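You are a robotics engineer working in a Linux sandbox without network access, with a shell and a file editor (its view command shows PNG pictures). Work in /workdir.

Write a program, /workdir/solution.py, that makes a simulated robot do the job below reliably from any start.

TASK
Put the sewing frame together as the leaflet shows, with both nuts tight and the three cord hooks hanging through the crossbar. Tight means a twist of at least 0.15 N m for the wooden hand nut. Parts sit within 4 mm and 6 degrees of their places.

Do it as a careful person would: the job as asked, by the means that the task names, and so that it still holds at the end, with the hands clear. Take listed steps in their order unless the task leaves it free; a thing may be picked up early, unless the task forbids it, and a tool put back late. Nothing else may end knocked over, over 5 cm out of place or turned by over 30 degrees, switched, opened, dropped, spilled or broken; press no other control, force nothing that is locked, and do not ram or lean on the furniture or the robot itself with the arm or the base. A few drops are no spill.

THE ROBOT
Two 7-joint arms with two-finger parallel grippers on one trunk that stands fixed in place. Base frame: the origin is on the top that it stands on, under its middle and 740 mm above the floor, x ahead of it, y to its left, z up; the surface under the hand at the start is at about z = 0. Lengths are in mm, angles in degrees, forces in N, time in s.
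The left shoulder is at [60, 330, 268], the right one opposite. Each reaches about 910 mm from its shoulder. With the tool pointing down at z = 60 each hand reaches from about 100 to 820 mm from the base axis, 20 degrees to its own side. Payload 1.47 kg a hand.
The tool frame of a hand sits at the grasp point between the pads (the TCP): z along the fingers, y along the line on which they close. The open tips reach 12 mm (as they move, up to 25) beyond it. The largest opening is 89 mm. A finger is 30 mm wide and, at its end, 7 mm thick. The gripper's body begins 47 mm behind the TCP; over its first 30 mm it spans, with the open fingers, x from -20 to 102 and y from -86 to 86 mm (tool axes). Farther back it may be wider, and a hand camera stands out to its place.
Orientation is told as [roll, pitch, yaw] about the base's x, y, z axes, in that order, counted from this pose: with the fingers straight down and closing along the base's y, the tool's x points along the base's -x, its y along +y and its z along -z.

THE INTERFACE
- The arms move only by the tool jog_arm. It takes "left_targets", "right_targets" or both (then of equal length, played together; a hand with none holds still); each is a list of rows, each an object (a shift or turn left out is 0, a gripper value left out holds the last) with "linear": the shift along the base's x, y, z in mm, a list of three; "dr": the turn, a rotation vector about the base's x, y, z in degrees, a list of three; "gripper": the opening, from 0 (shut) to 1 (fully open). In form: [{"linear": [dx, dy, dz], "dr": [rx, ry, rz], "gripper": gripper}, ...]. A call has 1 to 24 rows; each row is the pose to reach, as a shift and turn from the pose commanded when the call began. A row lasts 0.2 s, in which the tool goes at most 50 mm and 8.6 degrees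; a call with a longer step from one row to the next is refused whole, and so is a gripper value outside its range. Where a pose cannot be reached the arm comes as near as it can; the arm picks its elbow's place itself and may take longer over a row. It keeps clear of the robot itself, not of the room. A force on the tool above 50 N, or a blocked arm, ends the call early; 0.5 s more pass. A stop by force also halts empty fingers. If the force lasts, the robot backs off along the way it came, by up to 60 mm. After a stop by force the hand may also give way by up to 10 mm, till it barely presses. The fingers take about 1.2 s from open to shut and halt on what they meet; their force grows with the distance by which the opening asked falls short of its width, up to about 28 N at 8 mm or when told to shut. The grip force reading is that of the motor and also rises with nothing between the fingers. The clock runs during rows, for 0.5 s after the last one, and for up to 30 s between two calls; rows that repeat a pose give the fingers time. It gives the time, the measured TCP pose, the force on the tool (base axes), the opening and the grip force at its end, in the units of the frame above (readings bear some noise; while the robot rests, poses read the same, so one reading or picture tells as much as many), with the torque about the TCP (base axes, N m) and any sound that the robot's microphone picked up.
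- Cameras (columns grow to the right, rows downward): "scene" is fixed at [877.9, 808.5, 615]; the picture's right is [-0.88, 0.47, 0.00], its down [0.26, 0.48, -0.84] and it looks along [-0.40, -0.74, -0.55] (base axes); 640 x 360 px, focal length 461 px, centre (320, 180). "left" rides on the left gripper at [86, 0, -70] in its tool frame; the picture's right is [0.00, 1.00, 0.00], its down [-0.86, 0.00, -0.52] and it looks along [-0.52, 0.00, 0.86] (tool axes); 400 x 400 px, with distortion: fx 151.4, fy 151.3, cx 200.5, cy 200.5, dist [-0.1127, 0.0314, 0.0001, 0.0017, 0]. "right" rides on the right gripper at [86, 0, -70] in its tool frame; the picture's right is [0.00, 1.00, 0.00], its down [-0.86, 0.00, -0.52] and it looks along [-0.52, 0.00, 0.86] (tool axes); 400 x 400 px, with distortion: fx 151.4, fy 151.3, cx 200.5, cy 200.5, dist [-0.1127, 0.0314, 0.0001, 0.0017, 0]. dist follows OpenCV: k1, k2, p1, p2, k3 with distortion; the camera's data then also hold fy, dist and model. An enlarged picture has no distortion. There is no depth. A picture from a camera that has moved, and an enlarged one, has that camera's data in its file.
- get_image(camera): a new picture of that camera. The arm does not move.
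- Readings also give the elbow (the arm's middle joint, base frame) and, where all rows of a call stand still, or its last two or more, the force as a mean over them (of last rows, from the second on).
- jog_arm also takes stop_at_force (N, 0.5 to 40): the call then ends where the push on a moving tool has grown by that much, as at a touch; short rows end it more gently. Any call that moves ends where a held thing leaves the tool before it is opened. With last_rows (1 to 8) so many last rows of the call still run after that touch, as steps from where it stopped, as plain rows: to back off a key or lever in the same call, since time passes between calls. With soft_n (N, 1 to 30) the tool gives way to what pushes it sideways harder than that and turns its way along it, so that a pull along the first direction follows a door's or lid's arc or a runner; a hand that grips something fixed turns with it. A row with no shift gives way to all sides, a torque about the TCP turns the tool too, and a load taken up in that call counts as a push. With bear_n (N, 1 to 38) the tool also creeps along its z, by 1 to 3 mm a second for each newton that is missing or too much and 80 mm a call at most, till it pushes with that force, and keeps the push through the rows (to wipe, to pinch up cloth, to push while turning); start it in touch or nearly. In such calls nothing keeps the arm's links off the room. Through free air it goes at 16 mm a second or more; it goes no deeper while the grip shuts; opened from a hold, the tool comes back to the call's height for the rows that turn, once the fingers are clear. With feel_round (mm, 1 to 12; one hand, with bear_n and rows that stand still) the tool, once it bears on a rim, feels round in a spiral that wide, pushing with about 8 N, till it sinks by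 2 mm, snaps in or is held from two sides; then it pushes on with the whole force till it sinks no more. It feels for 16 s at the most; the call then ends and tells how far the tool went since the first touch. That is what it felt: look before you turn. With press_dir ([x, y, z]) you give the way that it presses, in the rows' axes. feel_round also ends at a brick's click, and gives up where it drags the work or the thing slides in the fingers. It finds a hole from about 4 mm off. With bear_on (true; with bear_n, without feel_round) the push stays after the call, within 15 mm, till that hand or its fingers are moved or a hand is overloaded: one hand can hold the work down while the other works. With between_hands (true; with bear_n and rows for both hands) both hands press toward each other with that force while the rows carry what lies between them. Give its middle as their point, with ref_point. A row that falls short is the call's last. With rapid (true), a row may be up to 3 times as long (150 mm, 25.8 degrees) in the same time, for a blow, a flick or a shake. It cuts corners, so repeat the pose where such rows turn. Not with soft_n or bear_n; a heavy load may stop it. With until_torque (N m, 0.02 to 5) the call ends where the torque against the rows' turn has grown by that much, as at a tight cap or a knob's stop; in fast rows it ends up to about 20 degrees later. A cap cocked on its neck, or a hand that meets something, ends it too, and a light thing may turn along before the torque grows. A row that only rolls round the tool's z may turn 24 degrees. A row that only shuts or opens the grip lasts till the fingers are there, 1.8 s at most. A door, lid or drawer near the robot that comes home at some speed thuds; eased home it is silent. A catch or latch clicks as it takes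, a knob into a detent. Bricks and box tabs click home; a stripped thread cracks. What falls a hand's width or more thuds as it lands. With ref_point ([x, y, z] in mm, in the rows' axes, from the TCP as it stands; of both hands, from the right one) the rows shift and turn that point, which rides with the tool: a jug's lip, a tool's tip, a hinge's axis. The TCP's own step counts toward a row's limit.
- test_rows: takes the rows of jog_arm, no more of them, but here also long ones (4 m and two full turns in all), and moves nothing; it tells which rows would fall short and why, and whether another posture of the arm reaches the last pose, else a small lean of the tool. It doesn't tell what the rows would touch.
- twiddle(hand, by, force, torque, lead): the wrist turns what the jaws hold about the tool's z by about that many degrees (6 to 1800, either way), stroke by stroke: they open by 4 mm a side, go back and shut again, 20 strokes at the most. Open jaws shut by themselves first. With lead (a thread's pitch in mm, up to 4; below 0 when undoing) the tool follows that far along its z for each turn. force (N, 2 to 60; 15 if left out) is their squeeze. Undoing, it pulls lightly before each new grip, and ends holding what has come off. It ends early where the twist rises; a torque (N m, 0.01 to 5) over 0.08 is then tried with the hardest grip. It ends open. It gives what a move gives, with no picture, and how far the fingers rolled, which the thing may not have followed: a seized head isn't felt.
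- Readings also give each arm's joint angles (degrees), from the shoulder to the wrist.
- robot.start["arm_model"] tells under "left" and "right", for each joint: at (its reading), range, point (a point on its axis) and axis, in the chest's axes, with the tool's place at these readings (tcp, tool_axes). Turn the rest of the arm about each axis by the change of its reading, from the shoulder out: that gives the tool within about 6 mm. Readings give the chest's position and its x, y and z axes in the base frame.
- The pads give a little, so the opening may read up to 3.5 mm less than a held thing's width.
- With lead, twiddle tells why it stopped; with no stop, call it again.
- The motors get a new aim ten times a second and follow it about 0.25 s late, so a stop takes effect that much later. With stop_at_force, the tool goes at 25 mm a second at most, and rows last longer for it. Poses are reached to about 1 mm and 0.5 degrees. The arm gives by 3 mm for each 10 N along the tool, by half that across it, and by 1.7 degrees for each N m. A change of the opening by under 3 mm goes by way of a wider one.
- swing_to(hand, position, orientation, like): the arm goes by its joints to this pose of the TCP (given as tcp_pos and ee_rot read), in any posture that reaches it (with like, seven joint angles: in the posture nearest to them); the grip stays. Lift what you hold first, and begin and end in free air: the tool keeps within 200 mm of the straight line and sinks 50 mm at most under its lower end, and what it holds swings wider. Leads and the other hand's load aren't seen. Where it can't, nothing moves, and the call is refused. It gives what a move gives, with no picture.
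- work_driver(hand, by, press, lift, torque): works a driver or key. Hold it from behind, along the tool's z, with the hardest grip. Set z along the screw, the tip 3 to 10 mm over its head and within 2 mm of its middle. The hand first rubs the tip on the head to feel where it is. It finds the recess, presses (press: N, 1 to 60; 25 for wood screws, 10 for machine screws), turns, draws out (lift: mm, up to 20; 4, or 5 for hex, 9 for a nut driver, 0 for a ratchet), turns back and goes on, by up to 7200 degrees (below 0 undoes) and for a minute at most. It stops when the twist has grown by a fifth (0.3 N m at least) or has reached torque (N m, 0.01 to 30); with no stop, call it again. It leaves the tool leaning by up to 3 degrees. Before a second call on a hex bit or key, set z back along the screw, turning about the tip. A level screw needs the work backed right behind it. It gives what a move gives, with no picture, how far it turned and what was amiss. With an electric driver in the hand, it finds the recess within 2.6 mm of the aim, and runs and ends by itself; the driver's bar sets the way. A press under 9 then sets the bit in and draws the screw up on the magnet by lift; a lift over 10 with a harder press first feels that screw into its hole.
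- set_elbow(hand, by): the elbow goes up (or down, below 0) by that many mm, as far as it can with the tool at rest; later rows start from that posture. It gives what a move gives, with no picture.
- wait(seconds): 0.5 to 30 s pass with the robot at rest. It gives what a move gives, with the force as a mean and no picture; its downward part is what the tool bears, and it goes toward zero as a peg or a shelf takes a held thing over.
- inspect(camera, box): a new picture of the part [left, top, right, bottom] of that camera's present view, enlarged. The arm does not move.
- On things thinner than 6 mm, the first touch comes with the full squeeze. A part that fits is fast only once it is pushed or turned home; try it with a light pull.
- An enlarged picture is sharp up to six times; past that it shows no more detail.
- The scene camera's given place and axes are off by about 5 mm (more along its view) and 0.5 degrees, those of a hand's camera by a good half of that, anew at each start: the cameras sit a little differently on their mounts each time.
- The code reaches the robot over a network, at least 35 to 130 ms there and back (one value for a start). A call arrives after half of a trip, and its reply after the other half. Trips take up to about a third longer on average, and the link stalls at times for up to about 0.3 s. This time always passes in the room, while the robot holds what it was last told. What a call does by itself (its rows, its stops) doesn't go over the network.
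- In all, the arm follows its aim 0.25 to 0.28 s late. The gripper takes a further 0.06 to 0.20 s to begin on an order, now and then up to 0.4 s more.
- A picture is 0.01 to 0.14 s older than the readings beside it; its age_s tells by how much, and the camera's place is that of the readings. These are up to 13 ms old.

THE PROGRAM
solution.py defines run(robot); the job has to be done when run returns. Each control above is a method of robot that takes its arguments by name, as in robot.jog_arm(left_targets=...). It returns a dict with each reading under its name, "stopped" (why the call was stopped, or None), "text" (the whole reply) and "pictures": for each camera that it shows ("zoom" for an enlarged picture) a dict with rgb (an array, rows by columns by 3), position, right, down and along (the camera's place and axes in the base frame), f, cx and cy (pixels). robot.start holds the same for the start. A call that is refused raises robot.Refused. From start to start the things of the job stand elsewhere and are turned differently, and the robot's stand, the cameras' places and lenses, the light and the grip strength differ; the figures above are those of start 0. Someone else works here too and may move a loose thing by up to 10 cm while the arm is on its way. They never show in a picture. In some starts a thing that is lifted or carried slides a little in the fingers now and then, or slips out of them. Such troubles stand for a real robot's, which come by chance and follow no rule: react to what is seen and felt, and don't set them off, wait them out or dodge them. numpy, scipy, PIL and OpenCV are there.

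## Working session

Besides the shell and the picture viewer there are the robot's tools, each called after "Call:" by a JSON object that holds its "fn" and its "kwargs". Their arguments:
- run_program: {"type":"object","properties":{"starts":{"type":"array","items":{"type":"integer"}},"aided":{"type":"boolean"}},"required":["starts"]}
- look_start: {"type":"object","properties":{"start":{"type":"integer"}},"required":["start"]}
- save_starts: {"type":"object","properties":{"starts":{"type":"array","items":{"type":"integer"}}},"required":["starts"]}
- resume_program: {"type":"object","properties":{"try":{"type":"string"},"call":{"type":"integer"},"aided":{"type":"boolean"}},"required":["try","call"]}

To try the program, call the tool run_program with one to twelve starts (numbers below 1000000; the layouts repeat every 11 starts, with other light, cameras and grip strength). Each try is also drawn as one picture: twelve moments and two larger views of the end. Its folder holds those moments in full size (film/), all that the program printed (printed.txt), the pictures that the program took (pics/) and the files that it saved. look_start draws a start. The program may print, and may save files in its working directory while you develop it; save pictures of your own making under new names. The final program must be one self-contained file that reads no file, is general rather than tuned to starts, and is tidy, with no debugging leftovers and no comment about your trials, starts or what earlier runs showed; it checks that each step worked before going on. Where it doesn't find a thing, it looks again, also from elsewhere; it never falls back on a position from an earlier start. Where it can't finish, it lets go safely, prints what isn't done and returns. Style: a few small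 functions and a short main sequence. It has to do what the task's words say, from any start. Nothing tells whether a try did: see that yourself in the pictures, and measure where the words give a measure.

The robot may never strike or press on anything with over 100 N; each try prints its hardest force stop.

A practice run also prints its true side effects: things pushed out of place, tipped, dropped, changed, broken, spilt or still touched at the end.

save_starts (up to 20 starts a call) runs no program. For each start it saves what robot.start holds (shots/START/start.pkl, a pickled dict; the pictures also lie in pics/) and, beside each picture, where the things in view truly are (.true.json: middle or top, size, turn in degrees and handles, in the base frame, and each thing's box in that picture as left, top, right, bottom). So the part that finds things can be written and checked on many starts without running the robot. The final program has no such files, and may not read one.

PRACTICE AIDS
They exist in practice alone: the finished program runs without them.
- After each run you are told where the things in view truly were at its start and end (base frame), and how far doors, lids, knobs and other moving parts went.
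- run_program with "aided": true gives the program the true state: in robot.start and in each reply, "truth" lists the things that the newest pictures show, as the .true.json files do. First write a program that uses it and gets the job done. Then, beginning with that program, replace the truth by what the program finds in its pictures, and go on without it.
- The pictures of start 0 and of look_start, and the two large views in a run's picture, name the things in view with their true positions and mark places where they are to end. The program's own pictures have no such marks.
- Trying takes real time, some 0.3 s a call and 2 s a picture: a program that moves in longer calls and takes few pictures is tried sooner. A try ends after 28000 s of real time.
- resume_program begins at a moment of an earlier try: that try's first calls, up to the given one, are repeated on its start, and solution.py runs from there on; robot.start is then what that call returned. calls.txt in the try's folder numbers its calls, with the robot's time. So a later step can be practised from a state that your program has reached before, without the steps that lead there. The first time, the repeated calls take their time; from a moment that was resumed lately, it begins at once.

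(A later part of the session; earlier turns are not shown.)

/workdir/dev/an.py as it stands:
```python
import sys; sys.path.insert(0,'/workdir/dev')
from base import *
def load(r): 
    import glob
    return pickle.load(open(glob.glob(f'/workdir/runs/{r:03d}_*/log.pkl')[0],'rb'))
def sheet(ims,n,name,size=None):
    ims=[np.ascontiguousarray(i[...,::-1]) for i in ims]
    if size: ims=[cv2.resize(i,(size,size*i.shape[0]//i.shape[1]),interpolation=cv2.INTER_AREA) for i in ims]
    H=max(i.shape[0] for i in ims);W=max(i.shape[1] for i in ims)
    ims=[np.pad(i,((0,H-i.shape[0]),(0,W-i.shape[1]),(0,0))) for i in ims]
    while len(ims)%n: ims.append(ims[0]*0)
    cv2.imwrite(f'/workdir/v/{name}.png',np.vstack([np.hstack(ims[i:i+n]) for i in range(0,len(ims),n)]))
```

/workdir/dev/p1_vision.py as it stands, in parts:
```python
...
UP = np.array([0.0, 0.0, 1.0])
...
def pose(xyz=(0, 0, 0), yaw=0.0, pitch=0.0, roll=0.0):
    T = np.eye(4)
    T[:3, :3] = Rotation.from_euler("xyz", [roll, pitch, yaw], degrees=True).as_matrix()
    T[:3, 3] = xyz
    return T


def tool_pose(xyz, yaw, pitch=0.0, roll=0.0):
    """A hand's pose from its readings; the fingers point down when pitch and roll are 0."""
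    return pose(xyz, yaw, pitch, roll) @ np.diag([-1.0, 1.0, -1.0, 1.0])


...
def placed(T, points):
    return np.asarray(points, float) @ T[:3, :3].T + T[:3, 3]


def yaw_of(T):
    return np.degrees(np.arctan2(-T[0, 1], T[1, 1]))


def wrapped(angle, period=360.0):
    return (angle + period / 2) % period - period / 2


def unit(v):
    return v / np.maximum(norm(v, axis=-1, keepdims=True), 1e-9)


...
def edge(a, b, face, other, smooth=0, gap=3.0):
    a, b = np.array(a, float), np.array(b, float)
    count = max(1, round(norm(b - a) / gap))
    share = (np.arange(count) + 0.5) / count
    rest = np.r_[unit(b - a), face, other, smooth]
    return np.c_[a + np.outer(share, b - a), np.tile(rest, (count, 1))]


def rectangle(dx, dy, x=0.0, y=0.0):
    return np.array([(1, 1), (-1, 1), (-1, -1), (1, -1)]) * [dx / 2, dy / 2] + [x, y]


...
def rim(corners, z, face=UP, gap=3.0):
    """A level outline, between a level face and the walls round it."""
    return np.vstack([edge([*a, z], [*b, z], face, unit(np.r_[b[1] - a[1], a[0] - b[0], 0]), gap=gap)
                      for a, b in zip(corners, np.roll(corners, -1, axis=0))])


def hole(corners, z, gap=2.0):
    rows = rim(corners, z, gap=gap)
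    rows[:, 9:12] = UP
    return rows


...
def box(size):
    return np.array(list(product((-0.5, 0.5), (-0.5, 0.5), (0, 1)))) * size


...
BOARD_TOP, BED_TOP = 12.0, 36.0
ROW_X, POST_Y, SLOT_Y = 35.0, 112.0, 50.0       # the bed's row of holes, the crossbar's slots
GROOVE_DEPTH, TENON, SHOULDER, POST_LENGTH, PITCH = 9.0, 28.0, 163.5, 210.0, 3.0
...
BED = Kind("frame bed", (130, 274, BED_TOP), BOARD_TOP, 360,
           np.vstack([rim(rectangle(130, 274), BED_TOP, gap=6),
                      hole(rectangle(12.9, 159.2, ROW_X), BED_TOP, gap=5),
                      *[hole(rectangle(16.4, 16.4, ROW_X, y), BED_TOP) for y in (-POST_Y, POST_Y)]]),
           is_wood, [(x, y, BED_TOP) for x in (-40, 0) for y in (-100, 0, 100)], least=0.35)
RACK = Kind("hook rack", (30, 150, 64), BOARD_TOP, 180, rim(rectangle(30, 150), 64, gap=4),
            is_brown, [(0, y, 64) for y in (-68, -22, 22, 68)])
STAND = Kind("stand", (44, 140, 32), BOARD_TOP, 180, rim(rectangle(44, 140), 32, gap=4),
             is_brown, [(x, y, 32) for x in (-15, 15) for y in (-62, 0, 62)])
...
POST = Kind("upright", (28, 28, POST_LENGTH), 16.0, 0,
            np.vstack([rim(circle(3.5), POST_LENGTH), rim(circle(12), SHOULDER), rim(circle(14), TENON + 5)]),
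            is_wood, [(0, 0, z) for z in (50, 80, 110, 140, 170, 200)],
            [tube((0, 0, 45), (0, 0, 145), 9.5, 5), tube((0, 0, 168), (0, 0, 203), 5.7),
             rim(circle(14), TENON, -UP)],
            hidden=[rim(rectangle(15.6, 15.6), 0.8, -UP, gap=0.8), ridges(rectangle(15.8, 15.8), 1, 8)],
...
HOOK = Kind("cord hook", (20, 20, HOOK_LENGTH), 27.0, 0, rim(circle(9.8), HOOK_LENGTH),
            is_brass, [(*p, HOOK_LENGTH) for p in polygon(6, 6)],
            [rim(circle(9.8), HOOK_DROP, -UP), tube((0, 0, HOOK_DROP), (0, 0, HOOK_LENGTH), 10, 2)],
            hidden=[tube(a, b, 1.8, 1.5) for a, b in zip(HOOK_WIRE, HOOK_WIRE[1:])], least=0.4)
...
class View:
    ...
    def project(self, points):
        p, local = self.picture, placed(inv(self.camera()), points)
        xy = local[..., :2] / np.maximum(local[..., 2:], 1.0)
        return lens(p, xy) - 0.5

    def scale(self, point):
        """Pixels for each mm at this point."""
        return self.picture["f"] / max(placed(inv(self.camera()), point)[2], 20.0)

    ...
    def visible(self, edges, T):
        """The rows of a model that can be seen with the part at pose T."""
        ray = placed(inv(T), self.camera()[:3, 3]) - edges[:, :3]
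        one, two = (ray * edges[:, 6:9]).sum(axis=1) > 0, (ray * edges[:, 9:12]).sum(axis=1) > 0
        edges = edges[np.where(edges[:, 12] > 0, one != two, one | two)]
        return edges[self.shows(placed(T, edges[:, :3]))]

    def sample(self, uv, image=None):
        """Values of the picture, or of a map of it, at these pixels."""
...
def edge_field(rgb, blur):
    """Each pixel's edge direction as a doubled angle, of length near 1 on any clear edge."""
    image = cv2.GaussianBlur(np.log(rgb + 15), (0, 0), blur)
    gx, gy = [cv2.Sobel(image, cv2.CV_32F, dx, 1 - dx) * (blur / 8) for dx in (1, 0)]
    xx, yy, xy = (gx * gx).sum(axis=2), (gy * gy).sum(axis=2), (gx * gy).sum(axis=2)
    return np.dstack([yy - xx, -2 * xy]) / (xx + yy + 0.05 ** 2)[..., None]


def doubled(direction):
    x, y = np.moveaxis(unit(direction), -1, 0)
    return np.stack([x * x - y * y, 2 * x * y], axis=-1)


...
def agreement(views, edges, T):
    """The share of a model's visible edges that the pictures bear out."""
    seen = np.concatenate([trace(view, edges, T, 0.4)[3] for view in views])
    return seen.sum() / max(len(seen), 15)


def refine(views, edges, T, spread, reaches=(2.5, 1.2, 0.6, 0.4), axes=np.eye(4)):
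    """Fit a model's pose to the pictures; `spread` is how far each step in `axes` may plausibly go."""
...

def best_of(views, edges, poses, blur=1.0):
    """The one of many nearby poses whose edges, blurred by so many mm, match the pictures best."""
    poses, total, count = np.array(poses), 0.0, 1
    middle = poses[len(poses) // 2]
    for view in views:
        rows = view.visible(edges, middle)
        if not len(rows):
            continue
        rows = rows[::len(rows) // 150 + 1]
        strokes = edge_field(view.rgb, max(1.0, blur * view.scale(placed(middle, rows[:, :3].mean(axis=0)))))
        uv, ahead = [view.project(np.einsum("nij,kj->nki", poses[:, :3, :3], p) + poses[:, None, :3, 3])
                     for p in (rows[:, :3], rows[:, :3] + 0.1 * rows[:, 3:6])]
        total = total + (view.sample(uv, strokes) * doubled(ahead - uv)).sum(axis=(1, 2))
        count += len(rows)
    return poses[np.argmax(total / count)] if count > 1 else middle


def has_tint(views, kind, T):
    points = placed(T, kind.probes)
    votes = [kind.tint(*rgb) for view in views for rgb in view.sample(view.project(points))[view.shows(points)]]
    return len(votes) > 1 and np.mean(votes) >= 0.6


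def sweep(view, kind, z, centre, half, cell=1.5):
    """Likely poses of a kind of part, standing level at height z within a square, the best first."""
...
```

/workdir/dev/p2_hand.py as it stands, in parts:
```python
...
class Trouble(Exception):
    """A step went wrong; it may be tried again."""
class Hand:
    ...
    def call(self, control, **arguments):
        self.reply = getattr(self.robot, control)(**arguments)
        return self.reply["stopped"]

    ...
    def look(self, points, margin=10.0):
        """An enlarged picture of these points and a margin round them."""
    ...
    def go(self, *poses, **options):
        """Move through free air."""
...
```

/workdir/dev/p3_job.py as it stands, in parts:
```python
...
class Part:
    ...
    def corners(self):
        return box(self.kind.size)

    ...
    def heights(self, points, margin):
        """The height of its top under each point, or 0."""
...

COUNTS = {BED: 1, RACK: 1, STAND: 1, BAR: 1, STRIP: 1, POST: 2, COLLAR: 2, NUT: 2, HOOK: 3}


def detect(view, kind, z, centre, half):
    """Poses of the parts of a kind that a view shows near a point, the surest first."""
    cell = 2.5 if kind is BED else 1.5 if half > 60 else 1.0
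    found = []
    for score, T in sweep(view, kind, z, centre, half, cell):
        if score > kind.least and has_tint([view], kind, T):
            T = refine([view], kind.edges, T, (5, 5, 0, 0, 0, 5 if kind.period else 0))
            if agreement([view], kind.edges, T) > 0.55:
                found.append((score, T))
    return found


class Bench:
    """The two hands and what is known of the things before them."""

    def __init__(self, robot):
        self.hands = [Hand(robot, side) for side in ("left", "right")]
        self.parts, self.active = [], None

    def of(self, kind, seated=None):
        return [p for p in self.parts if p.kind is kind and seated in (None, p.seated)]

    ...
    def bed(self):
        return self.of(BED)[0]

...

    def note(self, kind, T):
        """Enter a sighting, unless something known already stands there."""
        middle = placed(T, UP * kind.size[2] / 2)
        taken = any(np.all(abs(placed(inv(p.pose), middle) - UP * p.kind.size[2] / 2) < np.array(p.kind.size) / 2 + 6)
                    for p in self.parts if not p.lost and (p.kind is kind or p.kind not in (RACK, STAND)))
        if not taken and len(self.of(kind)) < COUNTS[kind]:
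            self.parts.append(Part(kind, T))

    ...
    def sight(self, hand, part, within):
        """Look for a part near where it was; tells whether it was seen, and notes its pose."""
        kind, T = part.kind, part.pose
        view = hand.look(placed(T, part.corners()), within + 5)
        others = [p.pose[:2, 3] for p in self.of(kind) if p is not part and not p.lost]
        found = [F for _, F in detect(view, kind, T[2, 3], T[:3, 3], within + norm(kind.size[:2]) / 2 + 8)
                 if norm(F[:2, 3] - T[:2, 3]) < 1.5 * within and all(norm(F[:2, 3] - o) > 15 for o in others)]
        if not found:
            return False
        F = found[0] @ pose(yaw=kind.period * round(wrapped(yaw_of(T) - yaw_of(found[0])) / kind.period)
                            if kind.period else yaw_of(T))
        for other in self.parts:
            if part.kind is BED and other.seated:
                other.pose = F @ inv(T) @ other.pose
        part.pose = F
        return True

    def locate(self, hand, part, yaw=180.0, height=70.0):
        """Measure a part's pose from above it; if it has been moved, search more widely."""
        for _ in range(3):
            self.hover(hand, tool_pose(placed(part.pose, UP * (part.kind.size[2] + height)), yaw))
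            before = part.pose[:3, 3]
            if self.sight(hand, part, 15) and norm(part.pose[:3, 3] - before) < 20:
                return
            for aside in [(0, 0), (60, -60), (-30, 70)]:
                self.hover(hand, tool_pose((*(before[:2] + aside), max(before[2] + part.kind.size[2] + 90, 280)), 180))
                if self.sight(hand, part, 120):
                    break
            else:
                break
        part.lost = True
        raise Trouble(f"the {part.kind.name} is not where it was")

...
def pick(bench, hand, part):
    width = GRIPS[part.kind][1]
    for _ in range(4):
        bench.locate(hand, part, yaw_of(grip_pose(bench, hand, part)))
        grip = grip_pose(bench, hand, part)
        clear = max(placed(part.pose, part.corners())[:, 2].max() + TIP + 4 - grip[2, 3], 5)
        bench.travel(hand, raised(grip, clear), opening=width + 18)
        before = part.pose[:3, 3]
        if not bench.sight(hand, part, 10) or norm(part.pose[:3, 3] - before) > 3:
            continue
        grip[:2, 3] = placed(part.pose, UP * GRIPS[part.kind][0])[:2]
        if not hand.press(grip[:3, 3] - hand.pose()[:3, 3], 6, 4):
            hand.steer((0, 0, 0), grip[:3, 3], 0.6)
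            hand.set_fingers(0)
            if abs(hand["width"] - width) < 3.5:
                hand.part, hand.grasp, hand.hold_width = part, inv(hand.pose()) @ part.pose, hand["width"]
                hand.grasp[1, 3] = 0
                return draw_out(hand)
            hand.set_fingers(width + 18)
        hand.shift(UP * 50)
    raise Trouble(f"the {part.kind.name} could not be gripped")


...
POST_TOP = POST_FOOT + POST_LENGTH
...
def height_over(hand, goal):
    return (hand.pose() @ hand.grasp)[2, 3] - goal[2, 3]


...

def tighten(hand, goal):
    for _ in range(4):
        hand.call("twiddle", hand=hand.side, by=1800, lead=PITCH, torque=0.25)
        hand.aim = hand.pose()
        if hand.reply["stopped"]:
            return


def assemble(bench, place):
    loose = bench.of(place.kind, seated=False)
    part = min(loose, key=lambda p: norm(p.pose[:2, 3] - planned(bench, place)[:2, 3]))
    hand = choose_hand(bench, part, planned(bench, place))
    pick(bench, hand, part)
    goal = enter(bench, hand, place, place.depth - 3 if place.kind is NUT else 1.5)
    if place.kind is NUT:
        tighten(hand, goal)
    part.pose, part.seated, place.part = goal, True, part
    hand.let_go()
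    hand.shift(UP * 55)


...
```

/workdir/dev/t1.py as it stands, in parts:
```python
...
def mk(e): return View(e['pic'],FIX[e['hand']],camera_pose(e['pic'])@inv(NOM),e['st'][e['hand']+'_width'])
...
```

```bash
cd /workdir/dev; python - <<'E'
s=open('p1_vision.py').read()
a=s.index('def best_of'); b=s.index('def has_tint')
s=s[:a]+'''def match(views, edges, poses, blur):
    """How well a model's edges, blurred by so many mm, lie along the pictures' at each of some nearby poses."""
    poses, total, count = np.array(poses), np.zeros(len(poses)), 0
    middle = poses[len(poses) // 2]
    for view in views:
        rows = view.visible(edges, middle)
        if not len(rows):
            continue
        rows = rows[::len(rows) // 150 + 1]
        strokes = edge_field(view.rgb, max(1.0, blur * view.scale(placed(middle, rows[:, :3].mean(axis=0)))))
        uv, ahead = [view.project(np.einsum("nij,kj->nki", poses[:, :3, :3], p) + poses[:, None, :3, 3])
                     for p in (rows[:, :3], rows[:, :3] + 0.1 * rows[:, 3:6])]
        total += (view.sample(uv, strokes) * doubled(ahead - uv)).sum(axis=(1, 2))
        count += len(rows)
    return total / max(count, 15)


def best_of(views, edges, poses, blur=1.0):
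    scores = match(views, edges, poses, blur)
    return poses[np.argmax(scores) if scores.any() else len(poses) // 2]


'''+s[b:]
s=s.replace('''def hole(corners''','''def slab(width, length, z):
    """The top of a long block, with as many samples on its ends as on its sides."""
    a, b, c, d = np.c_[rectangle(width, length), np.full(4, z)]
    return np.vstack([edge(p, q, UP, unit(np.cross(q - p, UP)), gap=norm(q - p) / count)
                      for p, q, count in [(a, b, 10), (b, c, 30), (c, d, 10), (d, a, 30)]])


def hole(corners''').replace("with as many samples on its ends as on its sides","with its short ends sampled closely")
s=s.replace("rim(rectangle(30, 150), 64, gap=4)","slab(30, 150, 64)").replace("rim(rectangle(44, 140), 32, gap=4)","slab(44, 140, 32)")
s=s.replace('''BOARD_TOP, 180,
             np.vstack([rim(rectangle(11.7, 157.4), 22, gap=4),
                        *[edge((-4, y, 22), (4, y, 22), UP, UP, gap=1.2) for y in (-78.7, 78.7)]]),''','''BOARD_TOP, 180, slab(11.7, 157.4, 22),''')
open('p1_vision.py','w').write(s)
E
cat p1_vision.py p2_hand.py p3_job.py > sol.py
cat > t2.py <<'E'
from t1 import *
L=load(4)
for i,c,half in[(0,(450,250),250),(1,(450,-200),250),(10,(450,127),200),(12,(500,372),150),(14,(388,-118),120),(15,(388,-118),120),(13,(353,372),100),(17,(513,-118),100)]:
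  v=mk(L[i])
  for kind in COUNTS:
    t=time.time(); F=detect(v,kind,kind.rest,c,half)
    if F: print(i,kind.name[:8],' | '.join(f"{s:.2f} {T[:2,3].round(0)} {yaw_of(T):.0f} a{agreement([v],kind.edges,T):.2f} m{match([v],kind.edges,[T],.4)[0]:.2f}" for s,T in F[:4]))
E
python t2.py
```

```text
0 frame be 0.76 [397. 127.] -0 a1.00 m0.87 | 0.52 [397. 110.] -0 a0.70 m0.51 | 0.49 [397. 160.] -0 a0.75 m0.48 | 0.48 [397.  87.] -0 a0.68 m0.48
0 hook rac 0.72 [354. 372.] -1 a0.99 m0.70 | 0.66 [446. 141.] 1 a0.80 m0.67 | 0.62 [529. 190.] 0 a0.93 m0.63 | 0.56 [529. 107.] -0 a0.80 m0.58
0 stand 0.54 [443. 193.] 4 a0.80 m0.56 | 0.50 [239. 100.] 0 a0.82 m0.49
0 crossbar 0.87 [537. 127.] -0 a1.00 m0.87 | 0.46 [537.  76.] -0 a0.67 m0.42 | 0.45 [537. 176.] -0 a0.74 m0.40 | 0.42 [537. 113.] 180 a0.80 m0.41
0 fence st 0.77 [430. 124.] 0 a0.96 m0.76 | 0.70 [430. 115.] 0 a0.89 m0.71 | 0.62 [539. 372.] 0 a0.95 m0.66 | 0.61 [430.  90.] 0 a0.89 m0.57
0 upright 0.27 [214.  25.] -0 a0.74 m0.22 | 0.25 [265.  79.] -0 a0.62 m0.13
0 hand nut 0.77 [452. 412.] -3 a0.96 m0.67 | 0.73 [452. 332.] 0 a0.95 m0.72
0 cord hoo 0.88 [353. 417.] -0 a0.84 m0.80 | 0.85 [352. 327.] -0 a1.00 m0.68 | 0.70 [352. 373.] -0 a1.00 m0.64 | 0.61 [530. 258.] -0 a0.92 m0.57
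1 hook rac 0.53 [ 406. -131.] 1 a0.79 m0.51
1 stand 0.61 [ 389. -132.] 1 a0.89 m0.55 | 0.60 [ 388. -118.] 0 a0.84 m0.56 | 0.54 [ 388. -148.] 1 a0.81 m0.50 | 0.53 [ 388. -100.] 179 a0.85 m0.47
1 fence st 0.56 [ 408. -105.] 174 a0.90 m0.58
1 upright 0.31 [ 387. -157.] -0 a0.89 m0.34 | 0.30 [ 267. -101.] -0 a0.80 m0.17 | 0.28 [ 490. -373.] -0 a0.58 m0.18 | 0.28 [536.  -2.] -0 a0.76 m0.49
1 collar 0.80 [512. -77.] -0 a1.00 m0.73 | 0.75 [ 512. -157.] -0 a0.99 m0.63 | 0.50 [512. -88.] -0 a0.59 m0.49
1 cord hoo 0.71 [528. -52.] -0 a0.73 m0.51 | 0.62 [529. -35.] -0 a0.69 m0.28 | 0.48 [ 484. -408.] -0 a0.75 m0.47 | 0.48 [350.   9.] -0 a0.78 m0.32
10 frame be 0.85 [398. 127.] -0 a1.00 m0.94 | 0.55 [398. 106.] -0 a0.61 m0.49 | 0.53 [398. 148.] 0 a0.59 m0.48 | 0.52 [398. 165.] -0 a0.55 m0.48
10 hook rac 0.60 [453. 129.] -0 a0.74 m0.53 | 0.58 [453.  77.] 0 a0.74 m0.55 | 0.56 [462. 125.] -0 a0.65 m0.51 | 0.55 [533.  88.] 0 a0.61 m0.46
10 stand 0.63 [447. 138.] 0 a0.82 m0.66 | 0.62 [445.  59.] 177 a0.65 m0.57 | 0.61 [447. 117.] 0 a0.80 m0.64 | 0.61 [446. 196.] 0 a0.74 m0.58
10 crossbar 0.89 [538. 127.] -0 a1.00 m0.95 | 0.45 [538.  77.] 0 a0.75 m0.61 | 0.45 [538. 177.] 0 a0.74 m0.61 | 0.42 [299. 102.] 0 a0.70 m0.39
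10 fence st 0.82 [429. 123.] 0 a0.97 m0.88 | 0.71 [429. 132.] 0 a0.91 m0.76 | 0.64 [429. 157.] 0 a0.81 m0.67 | 0.63 [291. 129.] -0 a0.85 m0.64
12 fence st 0.82 [538. 372.] 0 a1.00 m0.91 | 0.72 [549. 377.] 0 a0.74 m0.54
12 hand nut 0.87 [453. 332.] 0 a0.97 m0.87 | 0.86 [453. 412.] 0 a0.91 m0.88
14 stand 0.60 [ 388. -117.] -0 a0.84 m0.72 | 0.57 [ 388. -134.] -0 a0.75 m0.61 | 0.53 [388. -94.] -0 a0.64 m0.49
14 fence st 0.74 [386. -11.] 90 a0.78 m0.68 | 0.62 [416. -11.] 90 a0.80 m0.72 | 0.60 [406. -11.] 90 a0.79 m0.71 | 0.51 [ 407. -109.] 0 a0.61 m0.46
14 upright 0.43 [ 387. -157.] -0 a0.84 m0.67 | 0.42 [388. -78.] -0 a0.85 m0.57
14 cord hoo 0.59 [349. -66.] -0 a0.81 m0.48 | 0.55 [ 322. -165.] -0 a0.72 m0.41
15 hook rac 0.56 [ 435. -105.] 0 a0.62 m0.55
15 stand 0.73 [ 390. -117.] 0 a0.90 m0.77 | 0.57 [ 390. -133.] 0 a0.82 m0.60 | 0.56 [390. -95.] 0 a0.74 m0.49
15 fence st 0.68 [397. -11.] 89 a0.83 m0.78 | 0.66 [ 411. -127.] 180 a0.89 m0.65 | 0.63 [ 411. -108.] -0 a0.81 m0.62 | 0.52 [427. -12.] 88 a0.68 m0.62
15 upright 0.49 [ 388. -157.] -0 a0.92 m0.67 | 0.44 [388. -77.] -0 a0.88 m0.67
15 cord hoo 0.42 [351. -91.] -0 a0.70 m0.26
17 collar 0.85 [ 513. -158.] -0 a0.99 m0.91 | 0.78 [513. -78.] -0 a0.96 m0.89
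```

```bash
cd /workdir/dev; python - <<'E'
s=open('p3_job.py').read()
a=s.index('def detect'); b=s.index('class Bench')
s=s[:a]+'''HOLDERS = {POST: STAND, HOOK: RACK}


def detect(view, kind, z, centre, half):
    """Scores and poses of what looks like a kind of part near a point, the surest first."""
    cell = 2.5 if kind is BED else 1.5 if half > 60 else 1.0
    around = rim(rectangle(kind.size[0] + 24, kind.size[1] + 24), BOARD_TOP - z, gap=10)[:, :3]
    found = []
    for score, T in sweep(view, kind, z, centre, half, cell):
        if score > kind.least and len(found) < 10 and has_tint([view], kind, T):
            T = refine([view], kind.edges, T, (5, 5, 0, 0, 0, 5 if kind.period else 0))
            red, green, _ = view.sample(view.project(placed(T, around))).T
            if agreement([view], kind.edges, T) > 0.55:
                found.append((match([view], kind.edges, [T], 0.4)[0] + 0.4 * np.mean(green > red), T))
    return sorted(found, key=lambda f: -f[0])


'''+s[b:]
s=s.replace("HOOK: 3}\n\n\nHOLDERS","HOOK: 3}\nHOLDERS")
a=s.index('    def note'); b=s.index('    def locate')
s=s[:a]+'''    def is_vacant(self, part, T):
        """Whether a part could stand at pose T without being inside another."""
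        spine = placed(T, [(0, y * part.kind.size[1], part.kind.size[2] / 2) for y in (-0.3, 0, 0.3)])
        for other in self.parts:
            if other is part or other.lost or other.kind is HOLDERS.get(part.kind) or other.seated and part.seated:
                continue
            size = np.array(other.kind.size)
            if np.all(abs(placed(inv(other.pose), spine) - UP * size[2] / 2) < size / 2 + (5, 5, 15), axis=1).any():
                return part.seated and other.kind is BED
        return True

    def survey(self):
        """Find every part, looking from further places while some are missing."""
        for x, y, z in [(420, 330, 360), (470, 190, 340), (400, 230, 330), (500, 400, 300)]:
            views = []
            for hand in self.hands:
                hand.go(tool_pose((x, y * hand.sign, z), 180))
                for centre in [(450, hand.sign * 110, 20), (450, hand.sign * 370, 20)]:
                    view = hand.look(placed(pose(centre), box((340, 400, 0))), 0)
                    views.append((hand, view, centre))
            for kind, count in COUNTS.items():
                self.enlist(kind, count, views)
            missing = [kind.name for kind, count in COUNTS.items() if len(self.of(kind)) < count]
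            if not missing:
                return
        raise Trouble("not found: " + ", ".join(missing))

    def enlist(self, kind, count, views):
        """Enter the parts of a kind that the views show and that an enlarged picture bears out."""
        holders = self.of(HOLDERS.get(kind))
        if len(self.of(kind)) == count or kind in HOLDERS and not holders:
            return
        found = [(score, T, hand) for hand, view, centre in views
                 for score, T in (detect(view, kind, kind.rest, holders[0].pose[:3, 3], 80) if holders else
                                  detect(view, kind, kind.rest, centre, 250))]
        for _, T, hand in sorted(found, key=lambda f: -f[0])[:2 * count + 3]:
            part = Part(kind, T)
            if holders:
                part.pose = T @ pose(yaw=wrapped(yaw_of(holders[0].pose), 180))
                if not holders[0].heights(T[:3, 3], -5):
                    continue
            if len(self.of(kind)) < count and self.is_vacant(part, T) and self.sight(hand, part, 20):
                self.parts.append(part)

    def sight(self, hand, part, within):
        """Look for a part near where it was; tells whether it was seen, and notes its pose."""
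        kind, T = part.kind, part.pose
        view = hand.look(placed(T, part.corners()), within + 5)
        found = [F for score, F in detect(view, kind, T[2, 3], T[:3, 3], within + norm(kind.size[:2]) / 2 + 8)
                 if score > 0.55 and norm(F[:2, 3] - T[:2, 3]) < 1.5 * within and self.is_vacant(part, F)]
        if not found:
            return False
        F = found[0] @ pose(yaw=kind.period * round(wrapped(yaw_of(T) - yaw_of(found[0])) / kind.period)
                            if kind.period else yaw_of(T))
        for other in self.parts:
            if part.kind is BED and other.seated:
                other.pose = F @ inv(T) @ other.pose
        part.pose = F
        return True

'''+s[b:]
s=s.replace('''        for other in self.parts:
            if other is part or other.lost or other.kind is HOLDERS.get(part.kind) or other.seated and part.seated:
                continue
            size = np.array(other.kind.size)
            if np.all(abs(placed(inv(other.pose), spine) - UP * size[2] / 2) < size / 2 + (5, 5, 15), axis=1).any():
                return part.seated and other.kind is BED
        return True
''','''        others = [p for p in self.parts if p is not part and not p.lost and p.kind is not HOLDERS.get(part.kind)
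                  and all(hand.part is not p for hand in self.hands)]
        return part.seated or part.kind is BED or not any((p.heights(spine, 5) > T[2, 3] + 3).any() for p in others)
''')
s=s.replace('''        for _ in range(4):
        hand.call("twiddle"''','XXX')
a=s.index('def tighten'); b=s.index('def assemble')
s=s[:a]+'''def tighten(hand, goal):
    for _ in range(4):
        hand.call("twiddle", hand=hand.side, by=1800, lead=PITCH, torque=0.25)
        hand.aim = hand.pose()
        if height_over(hand, goal) < 1.5:
            return


'''+s[b:]
open('p3_job.py','w').write(s)
E
cat > p9_log.py <<'E'


# ======== development logging
import pickle, traceback, time as _time
_L = dict(views=[], fits=[], calls=[], notes=[])
_S = dict(t=0.0, n=0)
np.set_printoptions(precision=1, suppress=True, linewidth=220)
_out = open("trace.txt", "w")
def _p(*a):
    print(f"{_S['t']:6.1f} c{_S['n']} v{len(_L['views'])}", *a, file=_out, flush=True)
def _d(T):
    e = Rotation.from_matrix(T[:3, :3]).as_euler("xyz", degrees=True)
    return f"{T[:3, 3]} rpy{e}"
class _Robot:
    def __init__(s, r): s._r = r; s.start = r.start; s.Refused = r.Refused
    def __getattr__(s, name):
        def f(**k):
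            try: r = getattr(s._r, name)(**k)
            except Exception as e:
                _p("REFUSED", name, str(e)[:300]); raise
            _S['n'] += 1; _S['t'] = r.get('time', _S['t'])
            if name not in ('inspect', 'get_image'):
                h = k.get('hand') or ('left' if 'left_targets' in k else 'right')
                _L['calls'].append((name, k, {a: b for a, b in r.items() if a != 'pictures'}))
                extra = {a: b for a, b in r.items() if not a.startswith(('left_', 'right_', 'chest')) and a not in ('text', 'time', 'pictures', 'stopped', 'truth')}
                if r.get('stopped') or extra or name != 'jog_arm' or 'stop_at_force' in k:
                    _p('   .', name, h, {a: b for a, b in k.items() if 'targets' not in a and a not in ('hand', 'like', 'orientation')}, r[h + '_tcp_pos'], 'F', r[h + '_contact_force'], 'T', r[h + '_torque'], 'w', r[h + '_width'], str(r.get('stopped'))[:160], extra or '')
            return r
        return f
def _wrap(owner, name, after=None, before=None):
    get = (lambda: globals()[name]) if owner is None else (lambda: getattr(owner, name))
    f = get()
    def g(*a, **k):
        if before: before(*a, **k)
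        r = f(*a, **k)
        if after: after(r, *a, **k)
        return r
    if owner is None: globals()[name] = g
    else: setattr(owner, name, g)
def _view(v, hand, *a, **k):
    v.index = len(_L['views'])
    _L['views'].append(dict(meta={a: b for a, b in v.picture.items() if a != 'rgb'}, jpg=cv2.imencode('.jpg', v.picture['rgb'][..., ::-1], [1, 97])[1], tool=v.tool, opening=v.opening, side=hand.side, mount=v.mount.copy(), t=_S['t']))
_wrap(Hand, 'look', _view)
def _fit(tag, kind, T, n=1):
    _L['fits'].append((tag, kind, T.copy(), list(range(len(_L['views']) - n, len(_L['views'])))))
def _sight(r, b, hand, part, within, *a):
    _p('sight', hand.side, part.kind.name, within, r, _d(part.pose)); _fit('sight' if r else 'MISS', part.kind.name, part.pose)
_wrap(Bench, 'sight', _sight)
_wrap(Bench, 'calibrate', lambda r, b, h: (_p('mount', h.side, h.mount.round(2).tolist(), _d(b.bed.pose)), _fit('cal', 'frame bed', b.bed.pose, 4)))
def _mg(r, h, *a):
    _p('grasp', h.part.kind.name, round(r, 2), _d(h.grasp @ np.diag([-1., 1, -1, 1])), 'w', h['width'], 'part', _d(h.part.pose)); _fit('grasp', h.part.kind.name, h.part.pose, len(h.part.kind.details) or 1)
_wrap(None, 'measure_grasp', _mg)
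_wrap(None, 'post_tip', lambda r, b, h, y: (_p('tip', y, r, 'lean', r - placed(b.bed.pose, (ROW_X, y, POST_TOP))), _fit('tip', 'tip', pose(r - UP * POST_LENGTH))))
_wrap(None, 'measure_place', lambda r, *a: _p('place', _d(r)))
_wrap(None, 'assemble', lambda r, b, p: _p('DONE', p.kind.name, p.y), lambda b, p: _p('====', p.kind.name, p.y))
_wrap(Trouble, '__init__', None, lambda s, *a: _p('TROUBLE', *a))
_run = run
def run(robot):
    t0 = _time.process_time()
    try: _run(_Robot(robot))
    except Exception: _p(traceback.format_exc()); print(traceback.format_exc()[-600:])
    _p('end cpu', _time.process_time() - t0); print('end', _S)
    pickle.dump(_L, open('log.pkl', 'wb'))
E
cat > mk.sh <<'E'
cd /workdir/dev; cat p1_vision.py p2_hand.py p3_job.py > sol.py; cat sol.py p9_log.py > ../solution.py; python -m pyflakes sol.py 2>/dev/null || python -m py_compile ../solution.py
E
sh mk.sh; sed -i 's/for s,T in F\[:4\]/for s,T in F[:3]/' t2.py; python t2.py | head -30; cat ../runs/006_start0/calls.txt | head -5; ls ../runs/006_start0/pics | head
```

```text
0 frame be 1.08 [397. 127.] -0 a1.00 m0.87 | 0.68 [397. 160.] -0 a0.75 m0.48 | 0.68 [397.  87.] -0 a0.68 m0.48
0 hook rac 0.99 [529. 190.] 0 a0.93 m0.63 | 0.93 [354. 372.] -1 a0.99 m0.70 | 0.91 [529. 107.] -0 a0.80 m0.58
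0 stand 0.78 [443. 193.] 4 a0.80 m0.56 | 0.49 [239. 100.] 0 a0.82 m0.49
0 crossbar 1.25 [537. 127.] -0 a1.00 m0.87 | 0.82 [537. 152.] 0 a0.70 m0.44 | 0.82 [537. 102.] -180 a0.68 m0.43
0 fence st 1.06 [539. 372.] 0 a0.95 m0.66 | 0.87 [386. 266.] 89 a0.89 m0.65 | 0.76 [286. 141.] -1 a0.89 m0.58
0 upright 0.22 [214.  25.] -0 a0.74 m0.22 | 0.13 [265.  79.] -0 a0.62 m0.13
0 hand nut 1.12 [452. 332.] 0 a0.95 m0.72 | 1.07 [452. 412.] -3 a0.96 m0.67
0 cord hoo 1.00 [353. 417.] -0 a0.84 m0.80 | 0.86 [352. 327.] -0 a1.00 m0.68 | 0.84 [530. 258.] -0 a0.92 m0.57
1 hook rac 0.70 [ 406. -131.] 1 a0.79 m0.51
1 stand 0.87 [ 388. -118.] 0 a0.84 m0.56 | 0.80 [ 389. -132.] 1 a0.89 m0.55 | 0.75 [ 388. -100.] 179 a0.85 m0.47
1 fence st 0.83 [ 408. -105.] 174 a0.90 m0.58
1 upright 0.83 [536.  -2.] -0 a0.76 m0.49 | 0.48 [ 387. -157.] -0 a0.89 m0.34 | 0.38 [ 430. -195.] -0 a0.56 m0.14
1 collar 1.13 [512. -77.] -0 a1.00 m0.73 | 1.03 [ 512. -157.] -0 a0.99 m0.63 | 0.87 [512. -88.] -0 a0.59 m0.49
1 cord hoo 0.86 [528. -52.] -0 a0.73 m0.51 | 0.76 [456. -51.] -0 a0.59 m0.36 | 0.68 [529. -35.] -0 a0.69 m0.28
10 frame be 1.09 [398. 127.] -0 a1.00 m0.94 | 0.73 [398.  94.] -0 a0.64 m0.53 | 0.70 [398. 106.] -0 a0.61 m0.49
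10 hook rac 0.84 [533. 167.] 0 a0.64 m0.47 | 0.83 [533.  88.] 0 a0.61 m0.46 | 0.74 [453.  77.] 0 a0.74 m0.55
10 stand 0.83 [447. 138.] 0 a0.82 m0.66 | 0.81 [447. 117.] 0 a0.80 m0.64 | 0.76 [446. 162.] 0 a0.71 m0.59
10 crossbar 1.35 [538. 127.] -0 a1.00 m0.95 | 0.99 [538.  77.] 0 a0.75 m0.61 | 0.99 [538. 177.] 0 a0.74 m0.61
10 fence st 0.88 [429. 123.] 0 a0.97 m0.88 | 0.82 [291. 129.] -0 a0.85 m0.64 | 0.76 [429. 132.] 0 a0.91 m0.76
12 fence st 1.15 [538. 372.] 0 a1.00 m0.91 | 0.75 [549. 377.] 0 a0.74 m0.54
12 hand nut 1.23 [453. 412.] 0 a0.91 m0.88 | 1.22 [453. 332.] 0 a0.97 m0.87
14 stand 1.06 [ 388. -117.] -0 a0.84 m0.72 | 0.85 [ 388. -134.] -0 a0.75 m0.61 | 0.79 [388. -94.] -0 a0.64 m0.49
14 fence st 0.97 [416. -11.] 90 a0.80 m0.72 | 0.96 [406. -11.] 90 a0.79 m0.71 | 0.88 [386. -11.] 90 a0.78 m0.68
14 upright 0.77 [ 387. -157.] -0 a0.84 m0.67 | 0.67 [388. -78.] -0 a0.85 m0.57
14 cord hoo 0.66 [ 322. -165.] -0 a0.72 m0.41 | 0.63 [349. -66.] -0 a0.81 m0.48
15 hook rac 0.83 [ 435. -105.] 0 a0.62 m0.55
15 stand 1.05 [ 390. -117.] 0 a0.90 m0.77 | 0.78 [ 390. -133.] 0 a0.82 m0.60 | 0.74 [390. -95.] 0 a0.74 m0.49
15 fence st 0.99 [397. -11.] 89 a0.83 m0.78 | 0.88 [ 411. -108.] -0 a0.81 m0.62 | 0.86 [ 411. -127.] 180 a0.89 m0.65
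15 upright 0.77 [ 388. -157.] -0 a0.92 m0.67 | 0.77 [388. -77.] -0 a0.88 m0.67
15 cord hoo 0.36 [351. -91.] -0 a0.70 m0.26
1 1.2 s jog_arm
2 2.3 s jog_arm
3 5.9 s swing_to
4 9.5 s swing_to
5 9.5 s get_image
000_left.json
000_left.png
000_right.json
000_right.png
000_scene.json
000_scene.png
006_left.json
006_left.png
008_left.json
008_left.png
```

```bash
cd /workdir/dev; sed -i 's/COUNTS = {BED: 1, RACK: 1, STAND: 1, BAR: 1,/COUNTS = {BED: 1, BAR: 1, RACK: 1, STAND: 1,/' p3_job.py; sh mk.sh
```

```text
(no output)
```

Call:
{"fn": "run_program", "kwargs": {"starts": [0,1,2]}}

```text
start 0: the program ran to its end; ended at 475 s after 380 calls; force stops 0; side effects: sewing bar is still touched; picture: runs/007_start0/film.png
truly, at the start (base frame, mm): upright middle [388.0, -158.0, 121.0], turned 90.0 degrees; upright middle [388.0, -78.0, 121.0], turned 90.0 degrees; collar middle [513.0, -158.0, 18.0], turned 90.0 degrees; collar middle [513.0, -78.0, 18.0], turned 90.0 degrees; crossbar middle [538.0, 127.0, 27.0], turned 90.0 degrees; cord hook middle [353.0, 327.0, 57.0], turned 90.0 degrees; cord hook middle [353.0, 372.0, 57.0], turned 90.0 degrees; cord hook middle [353.0, 417.0, 57.0], turned 90.0 degrees; fence strip middle [538.0, 372.0, 23.0], turned 90.0 degrees; wooden hand nut middle [453.0, 332.0, 20.0], turned 90.0 degrees; wooden hand nut middle [453.0, 412.0, 20.0], turned 90.0 degrees; frame bed middle [398.0, 127.0, 30.0], turned 90.0 degrees; green work board middle [448.0, 127.0, 38.0], turned 90.0 degrees; leaflet middle [180.0, 4.0, 133.0], turned 90.0 degrees
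truly, at the end (base frame, mm): upright middle [428.0, 13.0, 125.0], turned 90.0 degrees; upright middle [431.0, 237.0, 125.0], turned 89.0 degrees; collar middle [429.0, 14.0, 189.0], turned 77.0 degrees; collar middle [432.0, 237.0, 189.0], turned 20.0 degrees; crossbar middle [362.0, 194.0, 263.0], turned 0.0 degrees; cord hook middle [353.0, 327.0, 57.0], turned 90.0 degrees; cord hook middle [353.0, 372.0, 57.0], turned 90.0 degrees; cord hook middle [353.0, 417.0, 57.0], turned 90.0 degrees; fence strip middle [430.0, 125.0, 50.0], turned 89.0 degrees; wooden hand nut middle [453.0, 332.0, 20.0], turned 90.0 degrees; wooden hand nut middle [453.0, 412.0, 20.0], turned 90.0 degrees; frame bed middle [395.0, 126.0, 30.0], turned 89.0 degrees; green work board middle [448.0, 127.0, 38.0], turned 90.0 degrees; leaflet middle [182.0, 4.0, 133.0], turned 89.0 degrees
a, **k)
  File "solution.py", line 942, in assemble
    goal = enter(bench, hand, place, place.depth - 3 if place.kind is NUT else 1.5)
  File "solution.py", line 912, in enter
    goal = measure_place(bench, hand, place)
  File "solution.py", line 993, in g
    r = f(*a, **k)
  File "solution.py", line 888, in measure_place
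    bench.locate(hand, bench.bed, yaw_of(hand.aim), 200)
    ~~~~~~~~~~~~^^^^^^^^^^^^^^^^^^^^^^^^^^^^^^^^^^^^^^^^
  File "solution.py", line 711, in locate
    raise Trouble(f"the {part.kind.name} is not where it was")
<run_path>.Trouble: the frame bed is not where it was

end {'t': 474.7, 'n': 380}

start 1: the program ran to its end; ended at 372 s after 283 calls; force stops 0; side effects: sewing bar is still touched; picture: runs/007_start1/film.png
truly, at the start (base frame, mm): upright middle [388.0, -358.0, 121.0], turned 90.0 degrees; upright middle [388.0, -278.0, 121.0], turned 90.0 degrees; collar middle [513.0, -358.0, 18.0], turned 90.0 degrees; collar middle [513.0, -278.0, 18.0], turned 90.0 degrees; crossbar middle [538.0, -73.0, 27.0], turned 90.0 degrees; cord hook middle [353.0, 127.0, 57.0], turned 90.0 degrees; cord hook middle [353.0, 172.0, 57.0], turned 90.0 degrees; cord hook middle [353.0, 217.0, 57.0], turned 90.0 degrees; fence strip middle [538.0, 172.0, 23.0], turned 90.0 degrees; wooden hand nut middle [453.0, 132.0, 20.0], turned 90.0 degrees; wooden hand nut middle [453.0, 212.0, 20.0], turned 90.0 degrees; frame bed middle [398.0, -73.0, 30.0], turned 90.0 degrees; green work board middle [448.0, -73.0, 38.0], turned 90.0 degrees; leaflet middle [171.0, 26.0, 133.0], turned 90.0 degrees
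truly, at the end (base frame, mm): upright middle [433.0, -185.0, 125.0], turned 90.0 degrees; upright middle [433.0, 39.0, 125.0], turned 90.0 degrees; collar middle [433.0, -185.0, 189.0], turned 90.0 degrees; collar middle [433.0, 40.0, 189.0], turned 90.0 degrees; crossbar middle [367.0, -5.0, 262.0], turned 180.0 degrees; cord hook middle [353.0, 127.0, 57.0], turned 90.0 degrees; cord hook middle [353.0, 172.0, 57.0], turned 90.0 degrees; cord hook middle [353.0, 217.0, 57.0], turned 90.0 degrees; fence strip middle [433.0, -77.0, 55.0], turned 90.0 degrees; wooden hand nut middle [453.0, 132.0, 20.0], turned 90.0 degrees; wooden hand nut middle [453.0, 212.0, 20.0], turned 90.0 degrees; frame bed middle [398.0, -73.0, 30.0], turned 90.0 degrees; leaflet middle [179.0, 29.0, 133.0], turned 88.0 degrees; green work board middle [448.0, -73.0, 38.0], turned 90.0 degrees; blue paste cloth middle [267.0, 570.0, 27.0]; rag tray middle [163.0, 582.0, 7.0], turned 90.0 degrees
a, **k)
  File "solution.py", line 942, in assemble
    goal = enter(bench, hand, place, place.depth - 3 if place.kind is NUT else 1.5)
  File "solution.py", line 912, in enter
    goal = measure_place(bench, hand, place)
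  File "solution.py", line 993, in g
    r = f(*a, **k)
  File "solution.py", line 888, in measure_place
    bench.locate(hand, bench.bed, yaw_of(hand.aim), 200)
    ~~~~~~~~~~~~^^^^^^^^^^^^^^^^^^^^^^^^^^^^^^^^^^^^^^^^
  File "solution.py", line 711, in locate
    raise Trouble(f"the {part.kind.name} is not where it was")
<run_path>.Trouble: the frame bed is not where it was

end {'t': 372.2, 'n': 283}

start 2: the program ran to its end; ended at 516 s after 421 calls; force stops 0; side effects: sewing bar is still touched; picture: runs/007_start2/film.png
truly, at the start (base frame, mm): upright middle [388.0, -258.0, 121.0], turned 90.0 degrees; upright middle [388.0, -178.0, 121.0], turned 90.0 degrees; collar middle [513.0, -258.0, 18.0], turned 90.0 degrees; collar middle [513.0, -178.0, 18.0], turned 90.0 degrees; crossbar middle [538.0, 27.0, 27.0], turned 90.0 degrees; cord hook middle [353.0, 227.0, 57.0], turned 90.0 degrees; cord hook middle [353.0, 272.0, 57.0], turned 90.0 degrees; cord hook middle [353.0, 317.0, 57.0], turned 90.0 degrees; fence strip middle [538.0, 272.0, 23.0], turned 90.0 degrees; wooden hand nut middle [453.0, 232.0, 20.0], turned 90.0 degrees; wooden hand nut middle [453.0, 312.0, 20.0], turned 90.0 degrees; frame bed middle [398.0, 27.0, 30.0], turned 90.0 degrees; leaflet middle [171.0, 10.0, 133.0], turned 87.0 degrees; green work board middle [448.0, 27.0, 38.0], turned 90.0 degrees
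truly, at the end (base frame, mm): upright middle [433.0, -85.0, 125.0], turned 90.0 degrees; upright middle [435.0, 139.0, 125.0], turned 90.0 degrees; collar middle [434.0, -84.0, 189.0], turned 90.0 degrees; collar middle [435.0, 140.0, 189.0], turned 90.0 degrees; crossbar middle [369.0, 97.0, 258.0], turned 0.0 degrees; cord hook middle [353.0, 227.0, 57.0], turned 90.0 degrees; cord hook middle [353.0, 272.0, 57.0], turned 90.0 degrees; cord hook middle [353.0, 317.0, 57.0], turned 90.0 degrees; fence strip middle [434.0, 20.0, 55.0], turned 89.0 degrees; wooden hand nut middle [453.0, 232.0, 20.0], turned 90.0 degrees; wooden hand nut middle [453.0, 312.0, 20.0], turned 90.0 degrees; frame bed middle [399.0, 27.0, 30.0], turned 90.0 degrees; leaflet middle [171.0, 10.0, 133.0], turned 87.0 degrees; green work board middle [448.0, 27.0, 38.0], turned 90.0 degrees
a, **k)
  File "solution.py", line 942, in assemble
    goal = enter(bench, hand, place, place.depth - 3 if place.kind is NUT else 1.5)
  File "solution.py", line 912, in enter
    goal = measure_place(bench, hand, place)
  File "solution.py", line 993, in g
    r = f(*a, **k)
  File "solution.py", line 888, in measure_place
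    bench.locate(hand, bench.bed, yaw_of(hand.aim), 200)
    ~~~~~~~~~~~~^^^^^^^^^^^^^^^^^^^^^^^^^^^^^^^^^^^^^^^^
  File "solution.py", line 711, in locate
    raise Trouble(f"the {part.kind.name} is not where it was")
<run_path>.Trouble: the frame bed is not where it was

end {'t': 516.4, 'n': 421}
```

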